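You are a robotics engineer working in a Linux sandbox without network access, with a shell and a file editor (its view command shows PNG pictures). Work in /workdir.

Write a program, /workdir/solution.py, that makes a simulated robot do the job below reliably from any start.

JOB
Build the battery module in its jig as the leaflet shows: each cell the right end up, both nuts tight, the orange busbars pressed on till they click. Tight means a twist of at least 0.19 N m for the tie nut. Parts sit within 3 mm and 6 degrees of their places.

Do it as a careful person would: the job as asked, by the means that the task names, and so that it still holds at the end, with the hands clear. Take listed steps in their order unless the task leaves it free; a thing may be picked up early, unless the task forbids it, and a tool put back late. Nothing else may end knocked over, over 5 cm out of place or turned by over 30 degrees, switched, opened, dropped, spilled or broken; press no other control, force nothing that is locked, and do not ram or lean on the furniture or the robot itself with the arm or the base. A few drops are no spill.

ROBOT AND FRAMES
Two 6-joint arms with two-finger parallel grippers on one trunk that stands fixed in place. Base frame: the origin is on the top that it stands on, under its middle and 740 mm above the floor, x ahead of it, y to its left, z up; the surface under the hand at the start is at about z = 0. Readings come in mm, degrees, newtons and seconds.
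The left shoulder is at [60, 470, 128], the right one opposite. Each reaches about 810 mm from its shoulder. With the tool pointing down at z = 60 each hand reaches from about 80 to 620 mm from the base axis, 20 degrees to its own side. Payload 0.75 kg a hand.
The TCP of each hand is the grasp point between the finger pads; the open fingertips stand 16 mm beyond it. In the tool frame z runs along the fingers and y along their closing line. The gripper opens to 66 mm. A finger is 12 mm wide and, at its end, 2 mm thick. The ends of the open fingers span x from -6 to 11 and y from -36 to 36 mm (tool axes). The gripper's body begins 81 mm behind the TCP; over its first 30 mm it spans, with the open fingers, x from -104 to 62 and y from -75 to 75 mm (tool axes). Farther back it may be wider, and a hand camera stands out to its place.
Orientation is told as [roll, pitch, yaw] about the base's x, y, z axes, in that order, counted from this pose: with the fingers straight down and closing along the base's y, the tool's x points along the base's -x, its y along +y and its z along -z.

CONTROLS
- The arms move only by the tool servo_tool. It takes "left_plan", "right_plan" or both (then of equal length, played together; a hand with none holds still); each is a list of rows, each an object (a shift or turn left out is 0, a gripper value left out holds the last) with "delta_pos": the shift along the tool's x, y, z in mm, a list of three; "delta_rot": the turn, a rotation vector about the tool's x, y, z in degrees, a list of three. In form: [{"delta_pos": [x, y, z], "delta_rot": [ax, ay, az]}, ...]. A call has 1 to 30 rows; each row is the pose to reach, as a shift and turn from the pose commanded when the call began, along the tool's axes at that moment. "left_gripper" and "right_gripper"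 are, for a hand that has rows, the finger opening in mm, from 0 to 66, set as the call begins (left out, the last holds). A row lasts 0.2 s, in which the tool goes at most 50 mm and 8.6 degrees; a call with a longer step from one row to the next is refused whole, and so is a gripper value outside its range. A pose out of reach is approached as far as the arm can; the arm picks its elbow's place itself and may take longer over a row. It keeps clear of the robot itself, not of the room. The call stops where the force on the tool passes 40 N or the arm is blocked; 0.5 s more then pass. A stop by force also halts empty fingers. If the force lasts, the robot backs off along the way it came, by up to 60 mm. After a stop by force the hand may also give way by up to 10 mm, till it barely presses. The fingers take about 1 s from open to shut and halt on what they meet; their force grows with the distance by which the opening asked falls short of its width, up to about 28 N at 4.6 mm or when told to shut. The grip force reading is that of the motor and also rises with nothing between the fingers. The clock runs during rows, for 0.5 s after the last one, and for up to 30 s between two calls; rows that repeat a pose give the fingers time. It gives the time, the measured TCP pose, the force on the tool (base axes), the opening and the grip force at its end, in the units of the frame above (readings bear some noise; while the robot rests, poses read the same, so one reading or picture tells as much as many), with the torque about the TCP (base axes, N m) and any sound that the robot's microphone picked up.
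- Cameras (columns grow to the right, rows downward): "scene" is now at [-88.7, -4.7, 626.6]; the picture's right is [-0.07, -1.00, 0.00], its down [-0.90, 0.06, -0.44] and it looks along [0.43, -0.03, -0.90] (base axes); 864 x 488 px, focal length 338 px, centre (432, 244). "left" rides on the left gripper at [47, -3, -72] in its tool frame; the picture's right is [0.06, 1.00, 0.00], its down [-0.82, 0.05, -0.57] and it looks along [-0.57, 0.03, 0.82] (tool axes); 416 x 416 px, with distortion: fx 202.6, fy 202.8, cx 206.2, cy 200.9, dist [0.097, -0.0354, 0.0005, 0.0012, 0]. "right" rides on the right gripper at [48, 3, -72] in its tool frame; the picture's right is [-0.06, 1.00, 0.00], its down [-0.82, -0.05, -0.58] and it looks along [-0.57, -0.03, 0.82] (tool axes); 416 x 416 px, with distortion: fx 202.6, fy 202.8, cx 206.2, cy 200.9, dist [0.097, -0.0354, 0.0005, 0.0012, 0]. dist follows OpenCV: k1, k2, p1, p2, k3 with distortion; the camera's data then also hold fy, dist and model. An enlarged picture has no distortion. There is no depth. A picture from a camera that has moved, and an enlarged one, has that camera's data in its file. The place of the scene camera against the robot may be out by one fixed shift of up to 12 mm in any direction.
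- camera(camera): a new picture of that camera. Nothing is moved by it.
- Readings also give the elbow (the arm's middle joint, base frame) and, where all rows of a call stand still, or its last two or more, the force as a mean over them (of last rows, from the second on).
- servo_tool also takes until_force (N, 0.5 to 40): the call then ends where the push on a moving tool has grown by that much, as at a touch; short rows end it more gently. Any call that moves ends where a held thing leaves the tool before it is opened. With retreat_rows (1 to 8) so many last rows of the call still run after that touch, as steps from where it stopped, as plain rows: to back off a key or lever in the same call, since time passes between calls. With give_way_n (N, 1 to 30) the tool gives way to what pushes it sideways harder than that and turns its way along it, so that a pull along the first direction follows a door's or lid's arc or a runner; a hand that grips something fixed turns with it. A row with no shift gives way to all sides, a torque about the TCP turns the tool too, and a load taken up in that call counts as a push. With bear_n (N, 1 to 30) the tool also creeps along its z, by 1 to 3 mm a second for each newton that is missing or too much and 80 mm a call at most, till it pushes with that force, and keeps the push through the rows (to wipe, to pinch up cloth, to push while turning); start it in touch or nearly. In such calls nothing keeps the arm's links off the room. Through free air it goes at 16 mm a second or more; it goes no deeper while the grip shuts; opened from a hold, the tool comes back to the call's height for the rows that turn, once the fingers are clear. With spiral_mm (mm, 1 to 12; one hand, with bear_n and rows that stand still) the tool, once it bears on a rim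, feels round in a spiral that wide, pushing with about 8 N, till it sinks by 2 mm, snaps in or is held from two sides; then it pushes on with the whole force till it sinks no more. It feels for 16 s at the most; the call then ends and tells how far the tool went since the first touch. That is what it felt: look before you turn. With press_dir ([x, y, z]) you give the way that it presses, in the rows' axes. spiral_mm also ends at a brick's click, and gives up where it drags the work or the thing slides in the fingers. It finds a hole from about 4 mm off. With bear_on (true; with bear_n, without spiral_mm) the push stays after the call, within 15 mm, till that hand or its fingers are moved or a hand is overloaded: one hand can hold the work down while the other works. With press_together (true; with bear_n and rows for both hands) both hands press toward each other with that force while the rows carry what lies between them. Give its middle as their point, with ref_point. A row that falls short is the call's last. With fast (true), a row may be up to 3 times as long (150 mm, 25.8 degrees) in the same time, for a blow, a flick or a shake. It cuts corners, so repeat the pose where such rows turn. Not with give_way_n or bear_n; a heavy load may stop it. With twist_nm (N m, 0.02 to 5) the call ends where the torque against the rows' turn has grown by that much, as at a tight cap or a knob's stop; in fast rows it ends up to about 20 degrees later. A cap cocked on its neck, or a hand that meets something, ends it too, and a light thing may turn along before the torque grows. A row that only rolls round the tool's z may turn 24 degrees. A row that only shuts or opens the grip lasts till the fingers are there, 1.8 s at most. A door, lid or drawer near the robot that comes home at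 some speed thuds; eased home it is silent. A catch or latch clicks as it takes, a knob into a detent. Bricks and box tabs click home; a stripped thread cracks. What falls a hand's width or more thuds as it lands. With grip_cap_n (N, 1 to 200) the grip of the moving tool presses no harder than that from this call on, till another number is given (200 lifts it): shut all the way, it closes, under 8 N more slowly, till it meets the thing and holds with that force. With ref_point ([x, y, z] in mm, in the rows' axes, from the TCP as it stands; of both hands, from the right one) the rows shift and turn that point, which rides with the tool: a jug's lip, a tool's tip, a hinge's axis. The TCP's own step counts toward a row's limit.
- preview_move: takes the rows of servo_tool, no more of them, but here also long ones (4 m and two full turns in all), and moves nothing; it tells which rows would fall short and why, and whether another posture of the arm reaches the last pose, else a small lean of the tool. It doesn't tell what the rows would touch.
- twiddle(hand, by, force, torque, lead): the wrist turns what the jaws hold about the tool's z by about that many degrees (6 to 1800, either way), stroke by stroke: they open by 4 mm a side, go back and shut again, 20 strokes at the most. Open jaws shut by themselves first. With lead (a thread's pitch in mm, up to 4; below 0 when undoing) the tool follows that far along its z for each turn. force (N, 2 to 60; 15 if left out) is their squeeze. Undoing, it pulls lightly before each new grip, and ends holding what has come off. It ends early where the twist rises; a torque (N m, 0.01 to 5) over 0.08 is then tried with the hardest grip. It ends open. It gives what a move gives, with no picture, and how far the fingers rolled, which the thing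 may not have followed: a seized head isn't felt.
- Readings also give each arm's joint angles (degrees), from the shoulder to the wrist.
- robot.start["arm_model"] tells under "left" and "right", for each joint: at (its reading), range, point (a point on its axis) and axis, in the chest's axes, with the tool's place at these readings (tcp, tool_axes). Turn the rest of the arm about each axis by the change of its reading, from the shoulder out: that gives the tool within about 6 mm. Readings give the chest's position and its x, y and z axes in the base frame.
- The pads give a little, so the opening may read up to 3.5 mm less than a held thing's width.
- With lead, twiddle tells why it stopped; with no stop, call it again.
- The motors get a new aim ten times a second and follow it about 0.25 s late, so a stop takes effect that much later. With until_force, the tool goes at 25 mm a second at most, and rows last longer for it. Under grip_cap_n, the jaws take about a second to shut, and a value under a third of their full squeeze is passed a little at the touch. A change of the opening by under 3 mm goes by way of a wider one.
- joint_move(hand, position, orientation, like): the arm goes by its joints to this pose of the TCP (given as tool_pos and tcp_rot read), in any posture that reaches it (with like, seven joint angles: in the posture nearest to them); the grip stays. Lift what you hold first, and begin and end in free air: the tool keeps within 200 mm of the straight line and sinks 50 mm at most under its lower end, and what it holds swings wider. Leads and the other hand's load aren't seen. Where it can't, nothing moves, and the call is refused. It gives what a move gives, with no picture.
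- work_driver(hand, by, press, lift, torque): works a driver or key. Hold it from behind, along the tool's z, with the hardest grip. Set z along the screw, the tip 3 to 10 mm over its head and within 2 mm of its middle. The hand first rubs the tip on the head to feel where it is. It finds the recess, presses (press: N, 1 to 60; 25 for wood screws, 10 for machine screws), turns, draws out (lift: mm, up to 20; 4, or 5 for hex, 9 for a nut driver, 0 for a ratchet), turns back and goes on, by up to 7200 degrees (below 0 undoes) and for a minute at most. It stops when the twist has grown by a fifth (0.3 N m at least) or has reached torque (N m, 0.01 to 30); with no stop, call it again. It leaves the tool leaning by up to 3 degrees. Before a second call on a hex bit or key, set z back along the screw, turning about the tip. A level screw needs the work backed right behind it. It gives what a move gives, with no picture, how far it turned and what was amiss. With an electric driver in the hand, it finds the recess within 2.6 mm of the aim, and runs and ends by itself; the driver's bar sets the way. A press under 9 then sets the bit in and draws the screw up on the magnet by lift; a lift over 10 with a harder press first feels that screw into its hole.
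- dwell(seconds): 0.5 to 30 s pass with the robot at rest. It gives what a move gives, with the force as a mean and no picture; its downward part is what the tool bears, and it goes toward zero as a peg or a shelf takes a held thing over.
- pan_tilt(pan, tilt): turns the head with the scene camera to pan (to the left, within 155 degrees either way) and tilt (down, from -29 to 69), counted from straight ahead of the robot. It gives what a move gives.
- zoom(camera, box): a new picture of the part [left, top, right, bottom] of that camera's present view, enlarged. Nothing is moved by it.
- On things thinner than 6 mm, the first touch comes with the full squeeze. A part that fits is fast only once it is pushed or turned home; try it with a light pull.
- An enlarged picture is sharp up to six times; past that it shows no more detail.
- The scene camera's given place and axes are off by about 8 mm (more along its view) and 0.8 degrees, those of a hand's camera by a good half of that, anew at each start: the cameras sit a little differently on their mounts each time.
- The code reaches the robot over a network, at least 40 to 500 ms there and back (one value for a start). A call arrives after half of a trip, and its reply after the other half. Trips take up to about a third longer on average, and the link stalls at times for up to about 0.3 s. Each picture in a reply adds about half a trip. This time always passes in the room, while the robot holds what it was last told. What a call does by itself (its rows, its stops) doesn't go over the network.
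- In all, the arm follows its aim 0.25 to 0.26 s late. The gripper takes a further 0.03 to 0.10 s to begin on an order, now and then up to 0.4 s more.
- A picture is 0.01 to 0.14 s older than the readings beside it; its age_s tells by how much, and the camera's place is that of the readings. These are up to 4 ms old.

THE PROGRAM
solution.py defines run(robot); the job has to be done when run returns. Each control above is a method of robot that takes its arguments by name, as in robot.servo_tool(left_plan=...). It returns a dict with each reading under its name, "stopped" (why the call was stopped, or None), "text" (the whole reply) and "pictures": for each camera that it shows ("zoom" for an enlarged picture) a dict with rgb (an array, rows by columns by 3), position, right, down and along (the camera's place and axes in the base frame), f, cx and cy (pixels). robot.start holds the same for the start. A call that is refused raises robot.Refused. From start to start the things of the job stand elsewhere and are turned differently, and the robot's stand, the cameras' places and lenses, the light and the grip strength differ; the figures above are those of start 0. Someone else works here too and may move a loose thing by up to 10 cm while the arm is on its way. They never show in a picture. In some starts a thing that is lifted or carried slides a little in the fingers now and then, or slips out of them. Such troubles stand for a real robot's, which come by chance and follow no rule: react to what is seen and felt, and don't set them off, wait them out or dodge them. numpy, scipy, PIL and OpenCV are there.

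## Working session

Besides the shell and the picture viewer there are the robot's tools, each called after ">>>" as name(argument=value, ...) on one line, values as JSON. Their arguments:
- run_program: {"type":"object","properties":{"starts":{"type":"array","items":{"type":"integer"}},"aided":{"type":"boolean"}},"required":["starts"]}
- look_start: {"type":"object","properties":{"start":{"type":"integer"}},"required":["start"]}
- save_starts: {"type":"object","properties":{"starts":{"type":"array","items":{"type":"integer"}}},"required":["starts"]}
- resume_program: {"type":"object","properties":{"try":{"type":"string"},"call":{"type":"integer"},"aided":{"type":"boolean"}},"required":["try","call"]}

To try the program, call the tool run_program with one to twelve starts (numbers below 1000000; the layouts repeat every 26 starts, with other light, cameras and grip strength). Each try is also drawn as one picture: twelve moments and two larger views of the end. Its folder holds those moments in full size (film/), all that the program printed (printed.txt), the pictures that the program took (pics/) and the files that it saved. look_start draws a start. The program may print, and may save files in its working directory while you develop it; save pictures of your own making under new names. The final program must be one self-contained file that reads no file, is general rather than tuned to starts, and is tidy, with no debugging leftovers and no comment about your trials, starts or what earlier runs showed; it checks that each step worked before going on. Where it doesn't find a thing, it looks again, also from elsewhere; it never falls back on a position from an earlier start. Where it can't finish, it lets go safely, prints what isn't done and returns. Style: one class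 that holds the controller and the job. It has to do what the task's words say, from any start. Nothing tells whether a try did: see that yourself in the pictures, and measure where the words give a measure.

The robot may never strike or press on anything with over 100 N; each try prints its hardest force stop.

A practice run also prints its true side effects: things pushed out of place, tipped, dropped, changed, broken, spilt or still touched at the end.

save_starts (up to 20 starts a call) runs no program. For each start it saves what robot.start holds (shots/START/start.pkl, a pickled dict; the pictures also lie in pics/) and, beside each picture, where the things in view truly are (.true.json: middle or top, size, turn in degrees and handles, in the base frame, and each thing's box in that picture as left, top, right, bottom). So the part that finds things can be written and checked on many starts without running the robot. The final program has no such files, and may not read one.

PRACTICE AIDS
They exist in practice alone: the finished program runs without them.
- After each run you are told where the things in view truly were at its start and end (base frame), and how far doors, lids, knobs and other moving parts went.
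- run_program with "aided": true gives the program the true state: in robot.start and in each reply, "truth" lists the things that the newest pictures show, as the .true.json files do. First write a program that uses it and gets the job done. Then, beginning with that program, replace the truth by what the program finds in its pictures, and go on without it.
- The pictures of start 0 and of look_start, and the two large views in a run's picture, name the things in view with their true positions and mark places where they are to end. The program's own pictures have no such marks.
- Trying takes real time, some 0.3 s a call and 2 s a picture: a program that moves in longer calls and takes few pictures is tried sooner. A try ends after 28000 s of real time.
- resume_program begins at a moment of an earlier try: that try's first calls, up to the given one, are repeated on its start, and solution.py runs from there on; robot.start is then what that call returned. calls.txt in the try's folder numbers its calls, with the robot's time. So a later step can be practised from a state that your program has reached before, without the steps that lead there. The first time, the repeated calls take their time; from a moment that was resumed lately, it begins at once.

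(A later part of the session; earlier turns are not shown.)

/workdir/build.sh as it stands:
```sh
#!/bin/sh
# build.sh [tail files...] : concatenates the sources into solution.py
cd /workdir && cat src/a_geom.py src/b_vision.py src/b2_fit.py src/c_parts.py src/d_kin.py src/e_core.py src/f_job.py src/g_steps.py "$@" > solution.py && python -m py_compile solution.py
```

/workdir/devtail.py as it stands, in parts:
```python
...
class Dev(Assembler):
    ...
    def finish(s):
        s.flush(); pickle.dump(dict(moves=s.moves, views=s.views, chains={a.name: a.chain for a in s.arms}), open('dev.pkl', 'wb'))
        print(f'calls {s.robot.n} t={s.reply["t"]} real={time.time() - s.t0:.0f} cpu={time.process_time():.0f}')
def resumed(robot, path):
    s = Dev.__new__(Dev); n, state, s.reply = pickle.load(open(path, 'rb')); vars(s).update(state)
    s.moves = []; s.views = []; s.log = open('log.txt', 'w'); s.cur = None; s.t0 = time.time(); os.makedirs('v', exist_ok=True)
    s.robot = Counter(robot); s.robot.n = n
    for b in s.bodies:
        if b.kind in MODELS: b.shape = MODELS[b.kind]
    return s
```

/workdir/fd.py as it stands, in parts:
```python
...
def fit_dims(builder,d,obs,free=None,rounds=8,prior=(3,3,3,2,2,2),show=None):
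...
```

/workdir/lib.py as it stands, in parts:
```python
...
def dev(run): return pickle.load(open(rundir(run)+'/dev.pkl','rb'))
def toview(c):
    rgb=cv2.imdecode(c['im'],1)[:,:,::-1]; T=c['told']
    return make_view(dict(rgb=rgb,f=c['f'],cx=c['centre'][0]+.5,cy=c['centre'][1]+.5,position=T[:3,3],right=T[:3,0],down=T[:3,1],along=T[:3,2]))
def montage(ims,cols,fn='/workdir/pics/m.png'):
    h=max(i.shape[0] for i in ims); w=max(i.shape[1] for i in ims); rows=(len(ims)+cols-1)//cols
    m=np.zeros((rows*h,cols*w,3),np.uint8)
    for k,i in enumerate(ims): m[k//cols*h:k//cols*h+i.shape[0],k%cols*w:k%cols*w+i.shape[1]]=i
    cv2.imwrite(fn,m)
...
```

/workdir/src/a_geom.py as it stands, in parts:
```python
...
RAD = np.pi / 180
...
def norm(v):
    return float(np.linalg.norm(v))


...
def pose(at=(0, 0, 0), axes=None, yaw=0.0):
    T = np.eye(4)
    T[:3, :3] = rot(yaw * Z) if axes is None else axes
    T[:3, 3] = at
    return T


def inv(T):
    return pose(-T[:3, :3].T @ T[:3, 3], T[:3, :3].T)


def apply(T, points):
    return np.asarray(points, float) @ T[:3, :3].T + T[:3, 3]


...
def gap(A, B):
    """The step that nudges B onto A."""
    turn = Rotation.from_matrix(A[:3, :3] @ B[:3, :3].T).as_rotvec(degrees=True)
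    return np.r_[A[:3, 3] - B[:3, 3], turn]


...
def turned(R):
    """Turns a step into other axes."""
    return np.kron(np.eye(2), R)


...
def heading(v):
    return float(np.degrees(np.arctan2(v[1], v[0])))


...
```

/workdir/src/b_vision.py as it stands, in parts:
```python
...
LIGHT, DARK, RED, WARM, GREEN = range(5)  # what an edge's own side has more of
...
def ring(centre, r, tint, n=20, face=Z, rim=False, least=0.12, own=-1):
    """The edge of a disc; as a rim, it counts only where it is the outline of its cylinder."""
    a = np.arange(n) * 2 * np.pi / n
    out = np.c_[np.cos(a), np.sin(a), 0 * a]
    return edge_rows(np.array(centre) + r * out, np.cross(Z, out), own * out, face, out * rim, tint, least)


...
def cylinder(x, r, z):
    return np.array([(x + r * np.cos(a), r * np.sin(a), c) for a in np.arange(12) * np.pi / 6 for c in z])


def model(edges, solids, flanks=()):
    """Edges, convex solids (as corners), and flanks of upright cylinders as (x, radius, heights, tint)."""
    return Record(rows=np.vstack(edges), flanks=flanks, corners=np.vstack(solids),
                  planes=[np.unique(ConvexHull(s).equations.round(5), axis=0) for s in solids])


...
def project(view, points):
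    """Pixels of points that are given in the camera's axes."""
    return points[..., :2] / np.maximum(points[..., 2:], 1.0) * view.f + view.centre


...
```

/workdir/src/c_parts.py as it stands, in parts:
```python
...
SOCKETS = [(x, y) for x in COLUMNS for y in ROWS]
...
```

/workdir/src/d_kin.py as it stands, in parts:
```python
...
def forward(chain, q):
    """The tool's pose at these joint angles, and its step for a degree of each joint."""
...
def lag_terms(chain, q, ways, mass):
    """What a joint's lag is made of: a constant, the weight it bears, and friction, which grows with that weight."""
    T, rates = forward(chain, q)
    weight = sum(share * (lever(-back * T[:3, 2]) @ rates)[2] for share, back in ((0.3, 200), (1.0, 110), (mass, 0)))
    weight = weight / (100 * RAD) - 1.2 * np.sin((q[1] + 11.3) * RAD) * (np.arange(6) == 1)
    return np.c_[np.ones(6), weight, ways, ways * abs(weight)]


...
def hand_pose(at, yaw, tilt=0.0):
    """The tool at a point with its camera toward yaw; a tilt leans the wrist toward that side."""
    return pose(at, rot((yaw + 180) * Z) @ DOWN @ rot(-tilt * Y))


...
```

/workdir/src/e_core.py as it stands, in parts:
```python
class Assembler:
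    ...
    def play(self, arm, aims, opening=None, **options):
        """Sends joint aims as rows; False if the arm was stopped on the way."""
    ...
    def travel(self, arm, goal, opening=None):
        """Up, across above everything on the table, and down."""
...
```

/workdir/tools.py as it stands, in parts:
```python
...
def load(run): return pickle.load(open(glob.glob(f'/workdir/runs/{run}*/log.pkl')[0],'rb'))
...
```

>>> resume_program(try="012_start2", call=60)

```text
start 2: the program ran to its end; ended at 176 s after 27 calls; force stops 0; side effects: none; picture: runs/013_start2/film.png
truly, at the start (base frame, mm): lower cell holder middle [61.0, -183.0, 47.0], turned 109.0 degrees; cooling plate middle [346.0, 263.0, 21.0], turned 74.0 degrees; upper cell holder middle [319.0, -435.0, 7.0], turned 4.0 degrees; module cell middle [103.0, 253.0, 39.0], turned -80.0 degrees; module cell middle [49.0, 288.0, 39.0], turned -33.0 degrees; module cell middle [65.0, 201.0, 39.0], turned 14.0 degrees; module cell middle [140.0, 304.0, 39.0], turned 61.0 degrees; module cell middle [163.0, 174.0, 39.0], turned 108.0 degrees; module cell middle [73.0, 158.0, 39.0], turned 155.0 degrees; module cell middle [118.0, 166.0, 39.0], turned -158.0 degrees; module cell middle [57.0, 245.0, 39.0], turned -111.0 degrees; module cell middle [110.0, 210.0, 39.0], turned -64.0 degrees; module cell middle [148.0, 261.0, 39.0], turned -17.0 degrees; module cell middle [95.0, 296.0, 39.0], turned 30.0 degrees; module cell middle [156.0, 218.0, 39.0], turned 77.0 degrees; insulated busbar middle [400.0, 44.0, 17.0], turned -92.0 degrees
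truly, at the end (base frame, mm): lower cell holder middle [222.0, -40.0, 57.0], turned -90.0 degrees; cooling plate middle [346.0, 263.0, 21.0], turned 74.0 degrees; upper cell holder middle [319.0, -435.0, 7.0], turned 4.0 degrees; module cell middle [103.0, 253.0, 39.0], turned -80.0 degrees; module cell middle [49.0, 288.0, 39.0], turned -33.0 degrees; module cell middle [65.0, 201.0, 39.0], turned 14.0 degrees; module cell middle [140.0, 304.0, 39.0], turned 61.0 degrees; module cell middle [163.0, 174.0, 39.0], turned 108.0 degrees; module cell middle [73.0, 158.0, 39.0], turned 155.0 degrees; module cell middle [118.0, 166.0, 39.0], turned -158.0 degrees; module cell middle [57.0, 245.0, 39.0], turned -111.0 degrees; module cell middle [110.0, 210.0, 39.0], turned -64.0 degrees; module cell middle [148.0, 261.0, 39.0], turned -17.0 degrees; module cell middle [95.0, 296.0, 39.0], turned 30.0 degrees; module cell middle [156.0, 218.0, 39.0], turned 77.0 degrees; insulated busbar middle [394.0, -115.0, 17.0], turned -92.0 degrees
m-q [ 0.05 -0.35 -0.41  0.2   0.12  0.03] q [ 0.55  0.1  -0.12  0.03  0.24  0.43] read [ 0.6  0.1 -0.2  0.1  0.3  0.4] [1.0, -5.0, 3.0] [203.2, -34.5, 173.1]
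ramp aim-q [-0.02 -0.31 -0.23  0.32  0.1  -0.03] q [ 0.71  0.16 -0.2   0.    0.35  0.6 ] read [ 0.7  0.1 -0.2  0.1  0.3  0.5] [0.0, 1.7, 1.7] [201.8, -34.8, 172.9]
ramp aim-q [ 0.07 -0.18 -0.39 -0.08  0.22  0.12] q [0.73 0.13 0.06 0.5  0.33 0.55] read [0.7 0.2 0.1 0.6 0.3 0.5] [1.3, -2.7, 3.6] [199.8, -34.5, 171.7]
ramp aim-q [ 0.11 -0.21 -0.39 -0.07  0.05  0.18] q [0.78 0.26 0.15 0.59 0.6  0.59] read [0.8 0.3 0.1 0.6 0.7 0.6] [-1.6, 5.7, -0.4] [198.7, -33.6, 169.8]
ramp aim-q [ 0.12 -0.11 -0.35  0.04  0.21  0.18] q [0.88 0.25 0.22 0.58 0.54 0.68] read [0.9 0.3 0.1 0.6 0.7 0.7] [1.1, -2.0, 3.8] [197.9, -33.8, 169.5]
ramp aim-q [ 0.03 -0.13 -0.43  0.17  0.21  0.09] q [1.07 0.38 0.4  0.56 0.64 0.87] read [1.1 0.4 0.3 0.6 0.7 0.9] [-1.4, 2.2, 1.0] [196.1, -33.4, 167.3]
ramp aim-q [ 0.02 -0.55 -0.3  -0.01 -0.2   0.03] q [1.17 0.9  0.37 0.83 1.15 1.04] read [1.2 0.9 0.3 0.9 1.2 0.9] [-2.2, 10.8, -3.6] [193.9, -32.6, 162.5]
ramp aim-q [ 0.15 -0.44 -0.23 -0.01 -0.07  0.17] q [1.14 0.89 0.4  0.94 1.12 1.  ] read [1.2 1.  0.3 1.  1.2 0.9] [-0.3, 4.1, -0.3] [193.8, -32.6, 162.4]
slow aim-q [ 0.07 -0.31 -0.2   0.22  0.06  0.08] q [1.43 0.96 0.57 0.91 1.19 1.29] read [1.5 1.  0.5 1.  1.3 1.3] [-0.1, 1.8, 2.6] [191.2, -32.5, 160.8]
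slow aim-q [ 0.14 -0.66  0.02  0.03 -0.42  0.1 ] q [1.55 1.5  0.55 1.3  1.87 1.47] read [1.6 1.6 0.5 1.3 1.9 1.4] [-1.5, 7.1, -1.7] [188.3, -31.2, 155.8]
slow aim-q [ 0.11 -0.52  0.09  0.24 -0.12  0.07] q [1.79 1.57 0.68 1.28 1.77 1.7 ] read [1.8 1.6 0.7 1.3 1.8 1.7] [-0.2, 2.1, 0.6] [186.3, -31.6, 154.5]
slow aim-q [ 0.11 -0.43  0.01 -0.04  0.08  0.02] q [1.99 1.67 0.96 1.77 1.77 1.94] read [2.  1.6 1.  1.8 1.7 1.9] [-0.8, 4.1, 0.3] [182.7, -31.5, 152.0]
slow aim-q [ 0.12 -0.31 -0.19  0.15  0.07  0.13] q [2.17 1.76 1.36 1.77 1.99 2.04] read [2.2 1.8 1.2 1.8 2.1 2. ] [0.1, 0.9, 2.3] [180.5, -29.8, 149.0]
slow aim-q [ 0.06 -0.49  0.05  0.04 -0.28  0.09] q [2.44 2.14 1.32 2.08 2.53 2.27] read [2.5 2.2 1.3 2.1 2.5 2.3] [-0.9, 6.0, -1.6] [176.8, -29.0, 145.7]
slow aim-q [ 0.1  -0.28 -0.33  0.24  0.29  0.13] q [2.6  2.13 1.9  2.08 2.16 2.43] read [2.6 2.2 1.8 2.1 2.3 2.4] [0.4, 2.9, 1.5] [175.2, -28.5, 142.7]
slow aim-q [ 0.08 -0.53 -0.2   0.32 -0.09  0.22] q [2.81 2.58 1.97 2.21 2.74 2.54] read [2.8 2.6 1.9 2.2 2.8 2.5] [-0.8, 7.4, -1.4] [172.4, -26.9, 138.3]
calls 87 t=176.0 real=43 cpu=1
```

```bash
cd /workdir && head -11 runs/013_start2/printed.txt
```

```text
still1 aim-q [ 0.28 -0.48 -0.93 -0.07  0.19  0.15] q [ 0.01 -0.07  0.1  -0.   -0.13  0.02] read [0. 0. 0. 0. 0. 0.] [-2.7, 7.1, -2.9] [208.1, -33.5, 173.5]
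still1 aim-q [ 0.28 -0.51 -0.87 -0.07  0.15  0.15] q [ 0.02 -0.04  0.04 -0.   -0.1   0.02] read [0. 0. 0. 0. 0. 0.] [-1.0, 6.6, -1.7] [208.1, -33.6, 173.6]
still1 aim-q [ 0.26 -0.53 -0.85 -0.07  0.14  0.13] q [ 0.03 -0.03  0.02 -0.   -0.09  0.03] read [ 0.1  0.  -0.1  0.   0.   0. ] [-2.3, 5.5, -1.4] [208.0, -33.7, 173.6]
still1 aim-q [ 0.26 -0.55 -0.79 -0.07  0.11  0.13] q [ 0.03 -0.   -0.04 -0.   -0.05  0.04] read [ 0.1  0.  -0.1  0.   0.   0. ] [-1.2, 5.7, -1.4] [208.0, -33.8, 173.7]
still5 aim-q [ 0.27 -0.58 -0.74 -0.07  0.09  0.14] q [ 0.03  0.03 -0.09 -0.   -0.03  0.03] read [ 0.1  0.  -0.1  0.   0.   0. ] [-1.0, 5.2, -1.3] [208.1, -33.9, 173.7]
still5 aim-q [ 0.27 -0.6  -0.7  -0.09  0.08  0.24] q [ 0.02  0.05 -0.13  0.01 -0.02 -0.08] read [ 0.1  0.1 -0.2  0.   0.   0. ] [-1.2, 3.9, 0.0] [208.1, -34.0, 173.7]
still5 aim-q [ 0.26 -0.62 -0.67 -0.09  0.06  0.23] q [ 0.04  0.07 -0.16  0.01 -0.01 -0.06] read [ 0.1  0.1 -0.2  0.   0.   0. ] [-0.5, 4.7, -1.0] [208.0, -34.1, 173.7]
dwell aim-q [ 0.26 -0.64 -0.65 -0.09  0.07  0.22] q [ 0.04  0.09 -0.18  0.01 -0.02 -0.06] read [ 0.1  0.1 -0.2  0.   0.   0. ] [-0.9, 3.7, -0.4] [208.0, -34.2, 173.6]
ramp aim-q [ 0.23 -0.46 -0.64  0.03  0.27  0.2 ] q [ 0.16  0.01 -0.09 -0.01 -0.12  0.06] read [ 0.2  0.1 -0.2  0.1  0.   0. ] [-0.1, 0.6, 0.9] [207.0, -34.5, 173.9]
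ramp aim-q [ 0.18 -0.35 -0.57  0.06 -0.01  0.16] q [ 0.32  0.   -0.07  0.06  0.27  0.2 ] read [ 0.4  0.1 -0.2  0.1  0.4  0.2] [-1.7, 9.6, -4.2] [205.0, -33.6, 173.6]
ramp aim-q [ 0.05 -0.35 -0.41  0.2   0.12  0.03] q [ 0.55  0.1  -0.12  0.03  0.24  0.43] read [ 0.6  0.1 -0.2  0.1  0.3  0.4] [1.0, -5.0, 3.0] [203.2, -34.5, 173.1]
```

```bash
cd /workdir && cat > x3.py <<'E'
def run(robot):
    s = resumed(robot, '/workdir/runs/012_start2/cp_lower.pkl'); arm = s.arms[0]
    try:
        s.travel(arm, hand_pose((204, -40, 170), 105, 10))
        q0 = arm.q.copy(); T0 = forward(arm.chain, q0)[0]; a0 = arm.aim.copy()
        def show(tag):
            r = s.reply; print(tag, 'aim-q', arm.aim - arm.q, 'pose', gap(forward(arm.chain, arm.q)[0], T0), file=s.log)
        d = np.ones(6)
        for k in range(6):
            s.play(arm, [a0 + t * d for t in (-1, -2, -3, -3, -2, -1, -0.5, 0, 0)]); show('same')
        for k in range(1, 9):
            s.play(arm, [a0 + (t + 0.03 * k) * d for t in (-1, -2, -3, -3, -2, -1, -0.5, 0, 0)]); show('shift')
        for k in range(5):
            s.play(arm, [arm.aim + 1e-4 * d] * 2); show('tiny')
        for k in range(6):
            s.play(arm, [arm.aim + 1e-2 * d] * 2); show('small')
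    finally:
        s.finish()
E
./build.sh devtail.py x3.py
```

```text
(no output)
```

>>> resume_program(try="012_start2", call=60)

```text
start 2: the program ran to its end; ended at 181 s after 26 calls; force stops 0; side effects: none; picture: runs/014_start2/film.png
truly, at the start (base frame, mm): lower cell holder middle [61.0, -183.0, 47.0], turned 109.0 degrees; cooling plate middle [346.0, 263.0, 21.0], turned 74.0 degrees; upper cell holder middle [319.0, -435.0, 7.0], turned 4.0 degrees; module cell middle [103.0, 253.0, 39.0], turned -80.0 degrees; module cell middle [49.0, 288.0, 39.0], turned -33.0 degrees; module cell middle [65.0, 201.0, 39.0], turned 14.0 degrees; module cell middle [140.0, 304.0, 39.0], turned 61.0 degrees; module cell middle [163.0, 174.0, 39.0], turned 108.0 degrees; module cell middle [73.0, 158.0, 39.0], turned 155.0 degrees; module cell middle [118.0, 166.0, 39.0], turned -158.0 degrees; module cell middle [57.0, 245.0, 39.0], turned -111.0 degrees; module cell middle [110.0, 210.0, 39.0], turned -64.0 degrees; module cell middle [148.0, 261.0, 39.0], turned -17.0 degrees; module cell middle [95.0, 296.0, 39.0], turned 30.0 degrees; module cell middle [156.0, 218.0, 39.0], turned 77.0 degrees; insulated busbar middle [400.0, 44.0, 17.0], turned -92.0 degrees
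truly, at the end (base frame, mm): lower cell holder middle [222.0, -40.0, 57.0], turned -90.0 degrees; cooling plate middle [346.0, 263.0, 21.0], turned 74.0 degrees; upper cell holder middle [319.0, -435.0, 7.0], turned 4.0 degrees; module cell middle [103.0, 253.0, 39.0], turned -80.0 degrees; module cell middle [49.0, 288.0, 39.0], turned -33.0 degrees; module cell middle [65.0, 201.0, 39.0], turned 14.0 degrees; module cell middle [140.0, 304.0, 39.0], turned 61.0 degrees; module cell middle [163.0, 174.0, 39.0], turned 108.0 degrees; module cell middle [73.0, 158.0, 39.0], turned 155.0 degrees; module cell middle [118.0, 166.0, 39.0], turned -158.0 degrees; module cell middle [57.0, 245.0, 39.0], turned -111.0 degrees; module cell middle [110.0, 210.0, 39.0], turned -64.0 degrees; module cell middle [148.0, 261.0, 39.0], turned -17.0 degrees; module cell middle [95.0, 296.0, 39.0], turned 30.0 degrees; module cell middle [156.0, 218.0, 39.0], turned 77.0 degrees; insulated busbar middle [400.0, 44.0, 17.0], turned -92.0 degrees
calls 86 t=181.0 real=46 cpu=1
```

```bash
cd /workdir && cat runs/014_start2/log.txt
```

```text
[61] l move to [205.9 -37.7 173.8] err=[ 1.87  2.39  3.82 -0.31 -0.04  0.13] F=[-1.9, 8.3, -1.6] g=65.5 
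same aim-q [-0.05 -0.22 -0.16  0.25  0.04 -0.12] pose [-1.4  -2.4   7.   -0.89 -0.54 -0.05]
same aim-q [-0.03 -0.49  0.44  0.31 -0.17  0.09] pose [-0.7  -3.7   7.8  -0.96 -0.66 -0.23]
same aim-q [-0.05 -0.66  0.22  0.26 -0.1  -0.12] pose [-1.1  -3.5   5.1  -0.7  -0.49 -0.05]
same aim-q [ 0.08 -0.05 -0.62  0.23  0.74 -0.01] pose [-0.2  -2.8   6.3  -1.28 -0.65 -0.05]
same aim-q [ 0.21 -0.23  0.13  0.02 -0.13  0.07] pose [ 0.2  -2.3   8.4  -1.04 -0.38  0.02]
same aim-q [ 0.03 -0.12 -0.51  0.06  0.1  -0.12] pose [-1.7  -1.4   5.8  -0.75 -0.3   0.02]
shift aim-q [-0.02 -0.36  0.07  0.18  0.05 -0.08] pose [-1.6  -3.2   6.5  -0.92 -0.45 -0.07]
shift aim-q [ 0.09 -0.54  0.41  0.08 -0.12  0.15] pose [-1.2  -3.6   6.3  -0.84 -0.33 -0.18]
shift aim-q [ 0.07 -0.46  0.42  0.14 -0.12  0.03] pose [-1.6  -3.5   6.6  -0.84 -0.33 -0.08]
shift aim-q [ 0.08 -0.2  -0.24  0.16  0.27  0.13] pose [-2.1  -2.4   4.9  -0.75 -0.3  -0.18]
shift aim-q [ 0.09 -0.66  0.52  0.02 -0.24 -0.02] pose [-2.6  -3.5   4.3  -0.51 -0.03 -0.02]
shift aim-q [ 0.1  -0.26 -0.46 -0.07  0.13  0.2 ] pose [-3.8  -1.3   2.   -0.24  0.14 -0.23]
shift aim-q [ 0.14 -0.22  0.07  0.17 -0.15  0.12] pose [-2.9  -1.6   4.9  -0.39 -0.1  -0.1 ]
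shift aim-q [ 0.1  -0.34  0.17  0.13  0.15 -0.02] pose [-3.4  -3.1   4.1  -0.61 -0.06 -0.02]
tiny aim-q [ 0.09 -0.39  0.17  0.13  0.1  -0.02] pose [-3.5  -3.    3.6  -0.51 -0.03 -0.02]
tiny aim-q [ 0.08 -0.39  0.07  0.03  0.1  -0.02] pose [-4.   -2.8   3.   -0.44  0.09 -0.03]
tiny aim-q [ 0.08 -0.35 -0.06  0.03  0.2  -0.03] pose [-4.1  -2.7   2.6  -0.44  0.09 -0.03]
tiny aim-q [ 0.1  -0.45  0.09  0.03  0.04 -0.  ] pose [-3.9  -2.7   2.5  -0.34  0.11 -0.03]
tiny aim-q [ 0.09 -0.5   0.11  0.03 -0.02 -0.01] pose [-4.   -2.6   2.1  -0.24  0.14 -0.03]
small aim-q [ 0.08 -0.43 -0.06  0.04  0.1  -0.02] pose [-4.2  -2.4   1.7  -0.24  0.14 -0.03]
small aim-q [ 0.09 -0.5   0.03  0.04  0.01  0.09] pose [-4.3  -2.4   1.4  -0.15  0.17 -0.13]
small aim-q [ 0.06 -0.46 -0.12  0.06  0.15  0.06] pose [-4.6  -2.4   0.8  -0.15  0.17 -0.13]
small aim-q [ 0.06 -0.5  -0.1   0.07  0.1   0.05] pose [-4.8  -2.3   0.4  -0.05  0.19 -0.13]
small aim-q [ 0.06 -0.54 -0.07  0.08  0.04  0.06] pose [-4.9  -2.2  -0.    0.05  0.22 -0.13]
small aim-q [ 0.06 -0.55 -0.15  0.09 -0.14  0.06] pose [-5.2  -1.3  -0.8   0.34  0.29 -0.13]
```

```bash
cd /workdir && cat > t15.py <<'E'
from lib import *
D=dev('012_start1'); ims=[]
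def crop(c,m,sc=4,r=42):
    v=toview(c); p=project(v,apply(m['T'],m['samples'][0])); cx,cy=((p.min(0)+p.max(0))/2).astype(int); r=int(max((p.max(0)-p.min(0)).max()/2+12,r))
    raw=cv2.imdecode(c['im'],1); raw=cv2.copyMakeBorder(raw,200,200,200,200,0); im=raw[cy+200-r:cy+200+r,cx+200-r:cx+200+r]
    im=cv2.resize(im,(340,340),interpolation=cv2.INTER_CUBIC); cv2.putText(im,f"{c['n']} {m['kind']} {m['parent']}",(3,13),0,0.45,(0,255,255),1); return im
def pick(kind,parent,n):
    L=[(len(m['samples'][0])/norm(m['T'][:3,3])*(1+.3*np.sin(c['n'])),c,m) for c in D['views'] if c['cam']!='scene' for m in c['matches'] if m['kind']==kind and m['parent']==parent]
    L.sort(key=lambda t:-t[0]); return [crop(c,m) for _,c,m in L[:n*5:5]]
montage(pick('plus','tool',1)+pick('plus',None,2)+pick('plus','lower',1)+pick('minus','tool',1)+pick('minus',None,2)+pick('minus','lower',1)+pick('busbar',None,4),4)
E
python t15.py
```

```text
(no output)
```

View /workdir/pics/m.png

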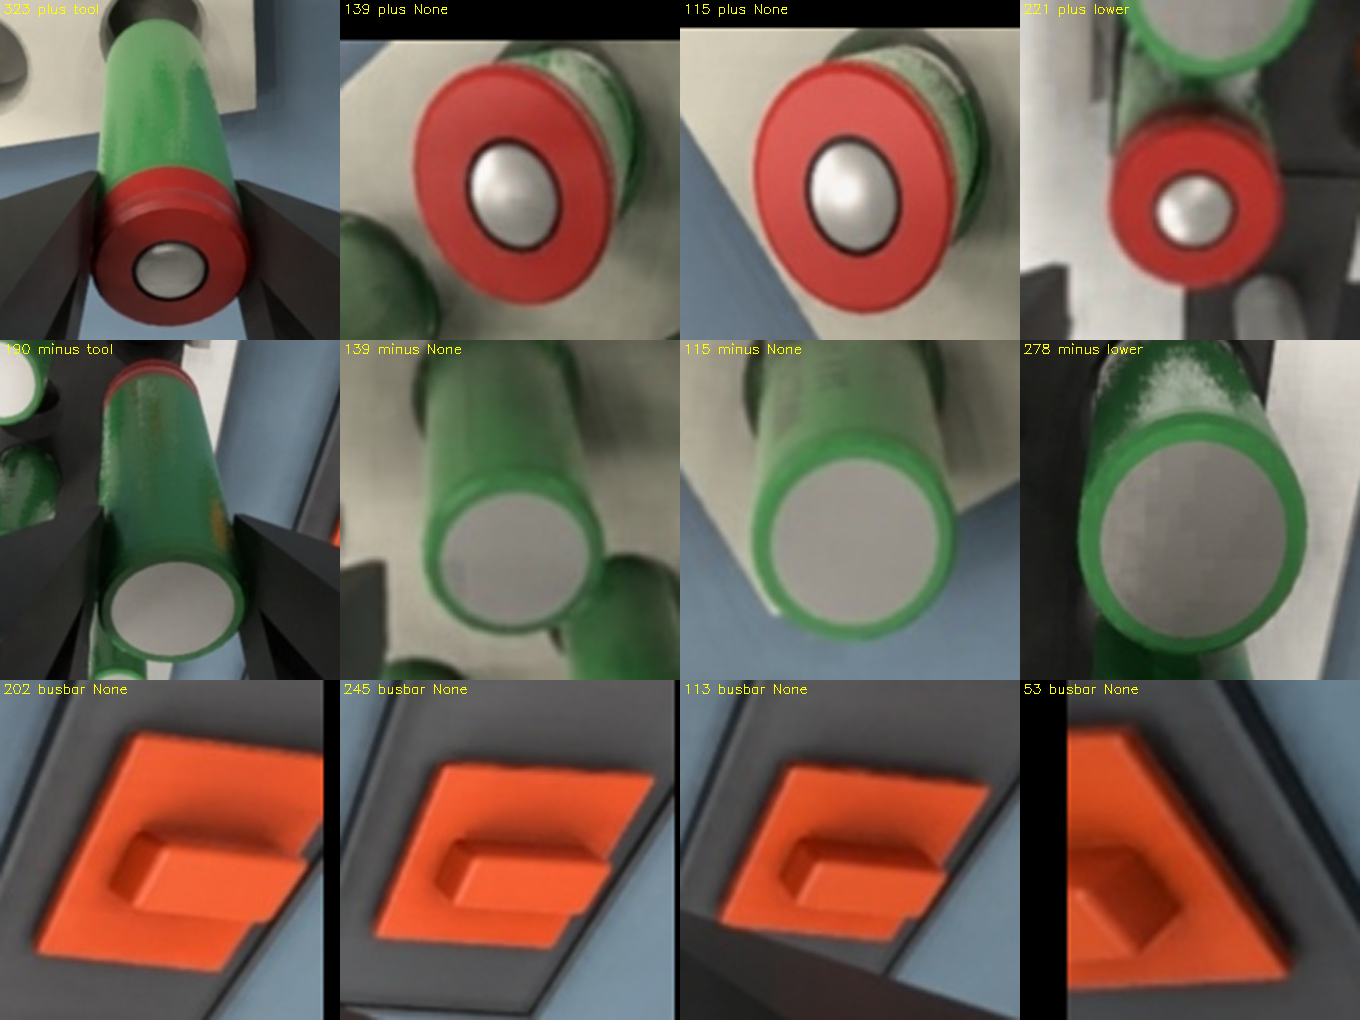

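```bash
cd /workdir && cat > t16.py <<'E'
from fd import *
obs={'plus':[],'minus':[]}
for run in ('012_start0','012_start1/','012_start11'):
    D=pickle.load(open(f'runs/{run}/dev.pkl','rb'))
    for c in D['views']:
        L=[m for m in c['matches'] if m['kind']=='lower' and m['parent']=='jig' and m['found'] and m['share']>.8 and len(m['samples'][0])>90]
        if not L or c['cam']!='left': continue
        v=None
        for m in c['matches']:
            if m['kind'] in obs and m['parent']=='lower' and len(m['samples'][0])>45 and m['share']>.6:
                rel=inv(L[0]['T'])@m['T']; sk=min(SOCKETS,key=lambda s:norm(rel[:2,3]-s))
                if norm(rel[:2,3]-sk)>3: continue
                T=L[0]['T']@pose((*sk,4),yaw=heading(rel[:3,0])); v=v or toview(c); P=m['samples'][0]
                W=turned(T[:3,:3]); pr=W@np.diag(1/np.array([.6,.6,.3,.4,.4,.01])**2)@W.T
                obs[m['kind']].append((v,T,(lambda P:lambda S,p:np.linalg.norm(S[:,None]-P[None],axis=2).min(1)<1.6)(P),pr))
flank=np.arange(1.5,69,2.5)
def plus(d):
    cap=flank>60
    return model([ring((0,0,d['z']),d['r'],RED,28,rim=True),ring((0,0,d['zi']),d['ri'],RED,16,own=1),ring((0,0,d['zb']),d['rb'],LIGHT,16)],[cylinder(0,10.5,(.5,69.5))],[(0,d['R'],flank[cap],RED),(0,d['R'],flank[~cap],GREEN)])
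def minus(d):
    cap=flank<10
    return model([ring((0,0,d['z']),d['r'],GREEN,28,rim=True),ring((0,0,d['zi']),d['ri'],GREEN,24,own=1)],[cylinder(0,10.5,(.5,69.5))],[(0,d['R'],flank[cap],RED),(0,d['R'],flank[~cap],GREEN)])
print({k:len(o) for k,o in obs.items()})
_,a=fit_dims(plus,dict(z=68.8,r=10.3,zi=69.4,ri=4.8,zb=69.6,rb=4.1,R=10.5),obs['plus'][::2],show=[1,10,20,30])
_,b=fit_dims(minus,dict(z=69.5,r=10.3,zi=70,ri=8.3,R=10.5),obs['minus'][::3],show=[1,10,20,30])
montage(a+b,4)
E
time python t16.py
```

```text
{'plus': 10, 'minus': 68}
{'z': (69.5, 0.16), 'r': (10.44, 0.08), 'zi': (69.98, 1.29), 'ri': (4.18, 1.29), 'zb': (69.98, 1.29), 'rb': (4.17, 1.29), 'R': (10.72, 0.04)} share [0.79 0.88 0.92] 5
{'z': (70.43, 0.19), 'r': (10.5, 0.03), 'zi': (70.41, 0.19), 'ri': (8.62, 0.02), 'R': (10.54, 0.02)} share [0.65 0.8  0.91] 23
real	0m1.688s
user	0m1.699s
sys	0m0.133s
```

View /workdir/pics/m.png

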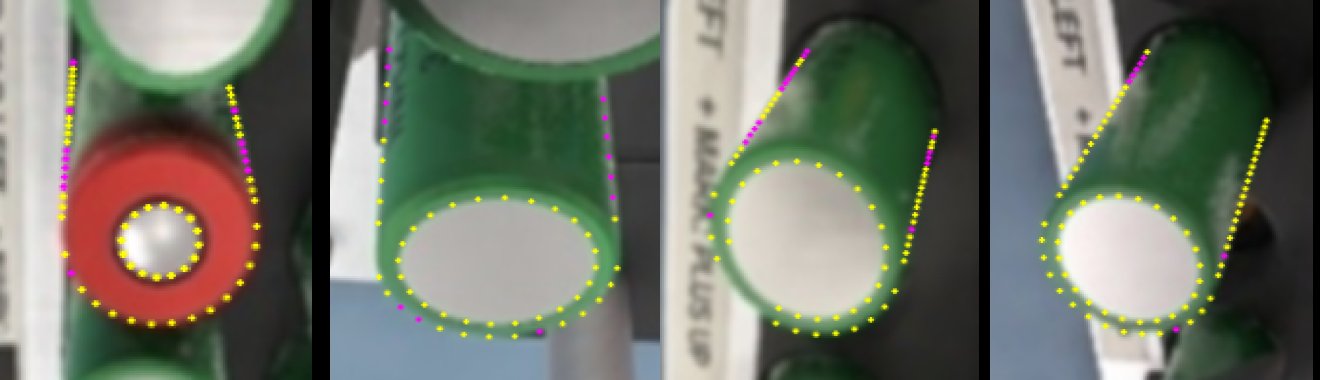

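```bash
cd /workdir && cat > t17.py <<'E'
from fd import *
def gather(kind,parent,runs,nmin=45,dmax=200,cams=('left','right'),pr=(3,3,3,2,2,.01),step=1):
    obs=[]
    for run in runs:
        D=pickle.load(open(f'runs/{run}/dev.pkl','rb'))
        for c in D['views']:
            for m in c['matches']:
                if c['cam'] in cams and m['kind']==kind and m['parent']==parent and len(m['samples'][0])>nmin and m['share']>.55 and norm(m['T'][:3,3])<dmax:
                    W=turned(m['T'][:3,:3]); obs.append((c,m['T'],(lambda P:lambda S,p:np.linalg.norm(S[:,None]-P[None],axis=2).min(1)<1.9)(m['samples'][0]),W@np.diag(1/np.array(pr)**2)@W.T))
    return [(toview(o[0]),*o[1:]) for o in obs[::step]]
flank=np.arange(1.5,69,2.5)
def plus(d):
    cap=flank>60
    return model([ring((0,0,d['z']),d['r'],RED,28,rim=True),ring((0,0,d['zb']),d['rb'],LIGHT,16),ring((0,0,d['z0']),d['r0'],GREEN,28,-Z,True)],[cylinder(0,10.5,(.5,69.5))],[(0,d['Rc'],flank[cap],RED),(0,d['R'],flank[~cap],GREEN)])
def minus(d):
    cap=flank<10
    return model([ring((0,0,d['z']),d['r'],GREEN,28,rim=True),ring((0,0,d['zi']),d['ri'],GREEN,24,own=1),ring((0,0,d['z0']),d['r0'],RED,28,-Z,True)],[cylinder(0,10.5,(.5,69.5))],[(0,d['Rc'],flank[cap],RED),(0,d['R'],flank[~cap],GREEN)])
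if __name__=='__main__':
    R=('012_start0','012_start1','012_start11','012_start2')
    o=gather('plus','tool',R,step=2); o2=gather('plus',None,R,dmax=170,pr=(2,2,1,1,1,.01),step=5)
    _,a=fit_dims(plus,dict(z=69.3,r=10.45,zb=69.9,rb=4.2,R=10.5,Rc=10.5,z0=.5,r0=10.4),o,free=['r','zb','rb','Rc','z0'],show=[1,10])
    _,a2=fit_dims(plus,dict(z=69.3,r=10.45,zb=69.9,rb=4.2,R=10.5,Rc=10.5,z0=.5,r0=10.4),o2,free=['r','zb','rb','Rc'],show=[1,10])
    o=gather('minus','tool',R,step=2); o2=gather('minus',None,R,dmax=170,pr=(2,2,1,1,1,.01),step=5)
    _,b=fit_dims(minus,dict(z=69.7,r=10.45,zi=70,ri=8.6,R=10.5,Rc=10.5,z0=1.,r0=10.4),o,free=['r','z','ri','Rc','z0'],show=[1,10])
    _,b2=fit_dims(minus,dict(z=69.7,r=10.45,zi=70,ri=8.6,R=10.5,Rc=10.5,z0=1.,r0=10.4),o2,free=['r','z','ri'],show=[1,10])
    montage(a+a2+b+b2,4)
E
time python t17.py
```

```text
{'r': (10.38, 0.02), 'zb': (69.71, 0.04), 'rb': (4.4, 0.01), 'Rc': (10.44, 0.03), 'z0': (0.43, 0.17)} share [0.82 0.91 0.98] 31
{'r': (10.61, 0.04), 'zb': (69.87, 0.1), 'rb': (4.4, 0.02), 'Rc': (10.6, 0.04)} share [0.63 0.78 0.85] 9
{'r': (10.37, 0.02), 'z': (69.77, 0.03), 'ri': (8.58, 0.01), 'Rc': (10.77, 0.03), 'z0': (1.79, 0.14)} share [0.73 0.84 0.91] 39
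{'r': (10.79, 0.06), 'z': (69.28, 0.13), 'ri': (8.67, 0.04)} share [0.83 0.91 0.99] 4
real	0m4.377s
user	0m4.307s
sys	0m0.264s
```

View /workdir/pics/m.png

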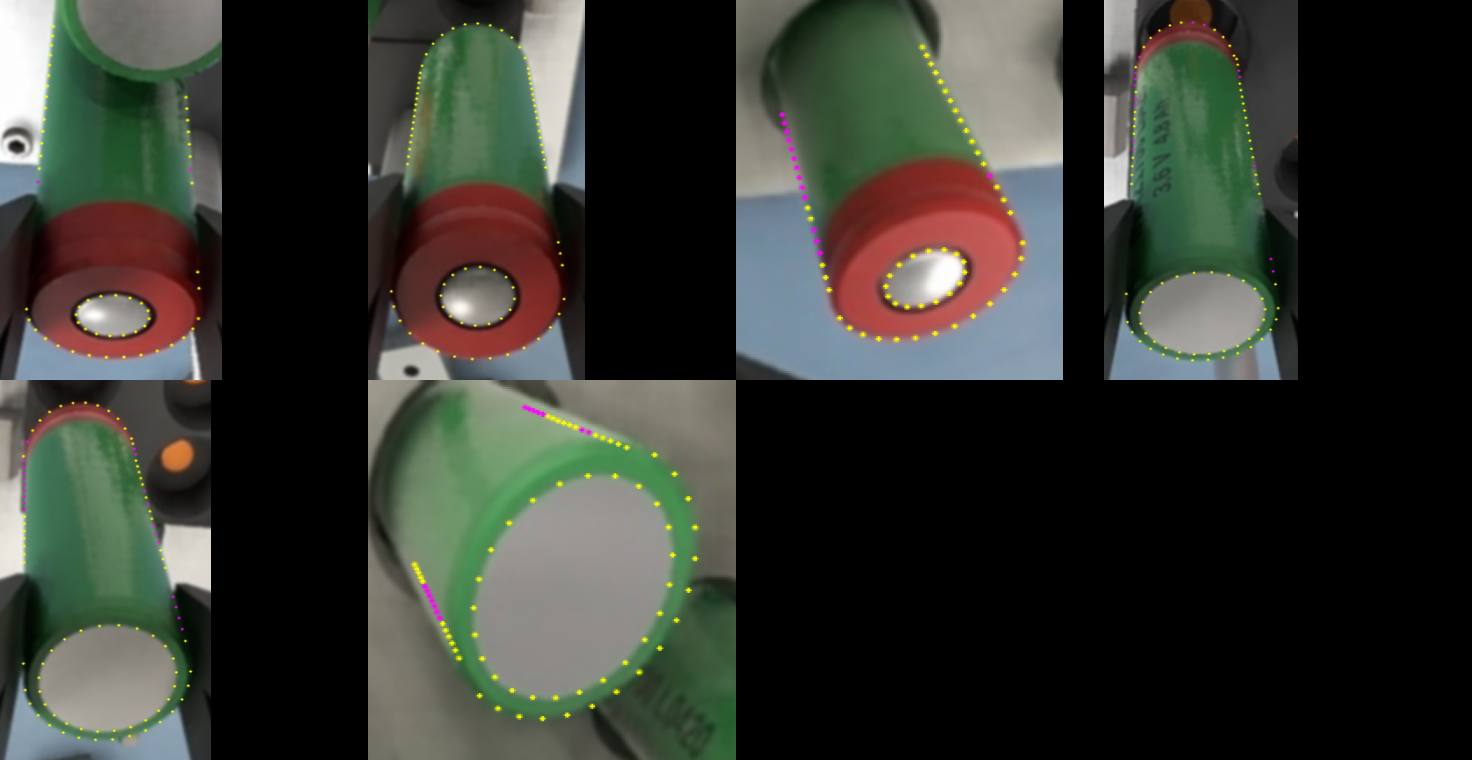

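```bash
cd /workdir && python - <<'E'
from lib import *
D=dev('012_start0')
for m in D['moves'][-3:]: print(m['n'],m['start'],m['goal'],m['q'],m['aim'])
E
tail -8 runs/012_start0/calls.txt | cut -c1-600
```

```text
317 [ 66.84  28.84  75.45   2.49  68.35 -25.7 ] [ 66.87  29.46  76.68   2.6   66.32 -25.97] [ 66.88  29.1   76.71   2.49  66.39 -25.62] [ 67.02  29.34  76.56   2.8   66.14 -26.09]
319 [ 66.86  29.05  76.75   2.54  66.3  -25.66] [ 66.87  27.15  71.14   2.37  73.81 -25.16] [ 66.93  27.41  71.1    2.19  73.94 -24.9 ] [ 67.    24.93  70.11   2.22  74.11 -24.92]
322 [ 67.03  27.6   70.81   2.14  73.96 -24.75] [ 42.56  -8.31 117.17  -5.46  85.09 161.86] [  51.45   -9.18  119.51  -15.95   83.29 -172.  ] [ 42.65  -8.81 116.72  -5.48  85.14 161.92]
317 575.5 s servo_tool
318 578.3 s servo_tool
319 580.4 s servo_tool
320 580.7 s zoom
321 587.9 s servo_tool
322 589.8 s servo_tool
323 590.1 s zoom
324 590.4 s zoom
```

```bash
cd /workdir && cat > t18.py <<'E'
from lib import *
for d in sorted(glob.glob(f'runs/{sys.argv[1]}*')):
  D=pickle.load(open(d+'/dev.pkl','rb'))
  for name in ('left',):
    ch=D['chains'][name]; ms=[m for m in D['moves'] if m['arm']==name and abs(m['goal']-m['q']).max()<8]
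    tau=np.array([(forward(ch,m['q'])[1]*np.r_[[1e-3/RAD]*3,[1]*3][:,None]).T@m['force'] for m in ms]); e=np.array([m['aim']-m['q'] for m in ms]); W=np.array([lag_terms(ch,m['q'],m['way'],0.05*bool(m['load'])) for m in ms])
    free=np.array([m['free'] for m in ms]); print(d,len(ms))
    for j in range(6):
        A=np.c_[np.ones(len(ms)),W[:,j,1]*(j in (1,2)),tau[:,j]]; c=np.linalg.lstsq(A,e[:,j],rcond=None)[0]
        ok=free&(abs(W[:,j,2])>.99)&np.array([abs(m['goal']-m['q']).max()<1.5 for m in ms]); B=W[ok,j]; c2=np.linalg.solve(B.T@B+np.diag([0,1,0,1]),B.T@tau[ok,j])
        print('  j',j,'aim-q = const,weight,tau',c.round(3),'sd %.2f'%(e[:,j]-A@c).std(),' tau=',c2,'sd %.2f'%(tau[ok,j]-B@c2).std())
E
python t18.py 012
```

```text
runs/012_start0 169
  j 0 aim-q = const,weight,tau [ 0.07  0.   -0.12] sd 0.14  tau= [-0.1   0.   -0.14  0.  ] sd 0.32
  j 1 aim-q = const,weight,tau [ 0.04  0.18 -0.21] sd 0.85  tau= [-0.29  0.01 -1.16  0.16] sd 1.02
  j 2 aim-q = const,weight,tau [ 0.83  0.31 -0.14] sd 0.32  tau= [ 1.52  0.3   0.63 -0.78] sd 1.24
  j 3 aim-q = const,weight,tau [ 0.07  0.   -0.13] sd 0.21  tau= [ 0.    0.11 -0.03 -0.08] sd 0.16
  j 4 aim-q = const,weight,tau [-0.11  0.    0.06] sd 0.30  tau= [0.21 1.16 1.01 1.86] sd 1.36
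  j 5 aim-q = const,weight,tau [-0.03  0.    0.12] sd 0.25  tau= [-0. -0. -0.  0.] sd 0.03
runs/012_start1 184
  j 0 aim-q = const,weight,tau [ 0.03  0.   -0.23] sd 0.14  tau= [-0.   0.  -0.2  0. ] sd 0.23
  j 1 aim-q = const,weight,tau [-0.05  0.15 -0.26] sd 0.68  tau= [-0.98 -0.15 -0.81  0.08] sd 0.92
  j 2 aim-q = const,weight,tau [ 0.27  0.16 -0.16] sd 0.27  tau= [-1.45 -0.47  1.74 -0.92] sd 0.81
  j 3 aim-q = const,weight,tau [ 0.04  0.   -0.07] sd 0.17  tau= [-0.02 -0.01 -0.02 -0.01] sd 0.12
  j 4 aim-q = const,weight,tau [-0.1   0.    0.01] sd 0.28  tau= [ 0.21 -0.1   0.59 -0.25] sd 1.07
  j 5 aim-q = const,weight,tau [-0.01  0.   -0.69] sd 0.26  tau= [-0. -0.  0.  0.] sd 0.03
runs/012_start11 175
  j 0 aim-q = const,weight,tau [ 0.06  0.   -0.19] sd 0.14  tau= [-0.07  0.   -0.13  0.  ] sd 0.27
  j 1 aim-q = const,weight,tau [ 0.01  0.17 -0.23] sd 0.80  tau= [-0.28 -0.03 -0.89  0.12] sd 1.14
  j 2 aim-q = const,weight,tau [ 0.3   0.18 -0.16] sd 0.28  tau= [-0.85 -0.29  1.71 -1.  ] sd 1.11
  j 3 aim-q = const,weight,tau [ 0.06  0.   -0.05] sd 0.18  tau= [-0.01  0.03  0.01  0.08] sd 0.14
  j 4 aim-q = const,weight,tau [-0.06  0.    0.05] sd 0.29  tau= [ 0.11 -0.22  1.34 -1.43] sd 1.28
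  j 5 aim-q = const,weight,tau [ 0.1   0.   -2.14] sd 0.24  tau= [-0.  0. -0.  0.] sd 0.02
runs/012_start2 240
  j 0 aim-q = const,weight,tau [-0.01  0.   -0.13] sd 0.13  tau= [-0.03  0.   -0.11  0.  ] sd 0.20
  j 1 aim-q = const,weight,tau [ 0.2   0.24 -0.3 ] sd 0.75  tau= [ 1.62  0.41  0.75 -0.38] sd 2.98
  j 2 aim-q = const,weight,tau [ 0.01  0.07 -0.15] sd 0.33  tau= [ 1.12  0.44  2.83 -1.22] sd 2.26
  j 3 aim-q = const,weight,tau [ 0.04  0.   -0.2 ] sd 0.22  tau= [ 0.01  0.18 -0.03  0.02] sd 0.13
  j 4 aim-q = const,weight,tau [-0.07  0.   -0.  ] sd 0.33  tau= [-0.31  0.74  0.57 -0.34] sd 1.42
  j 5 aim-q = const,weight,tau [-0.04  0.   -1.  ] sd 0.24  tau= [-0. -0. -0.  0.] sd 0.02
```

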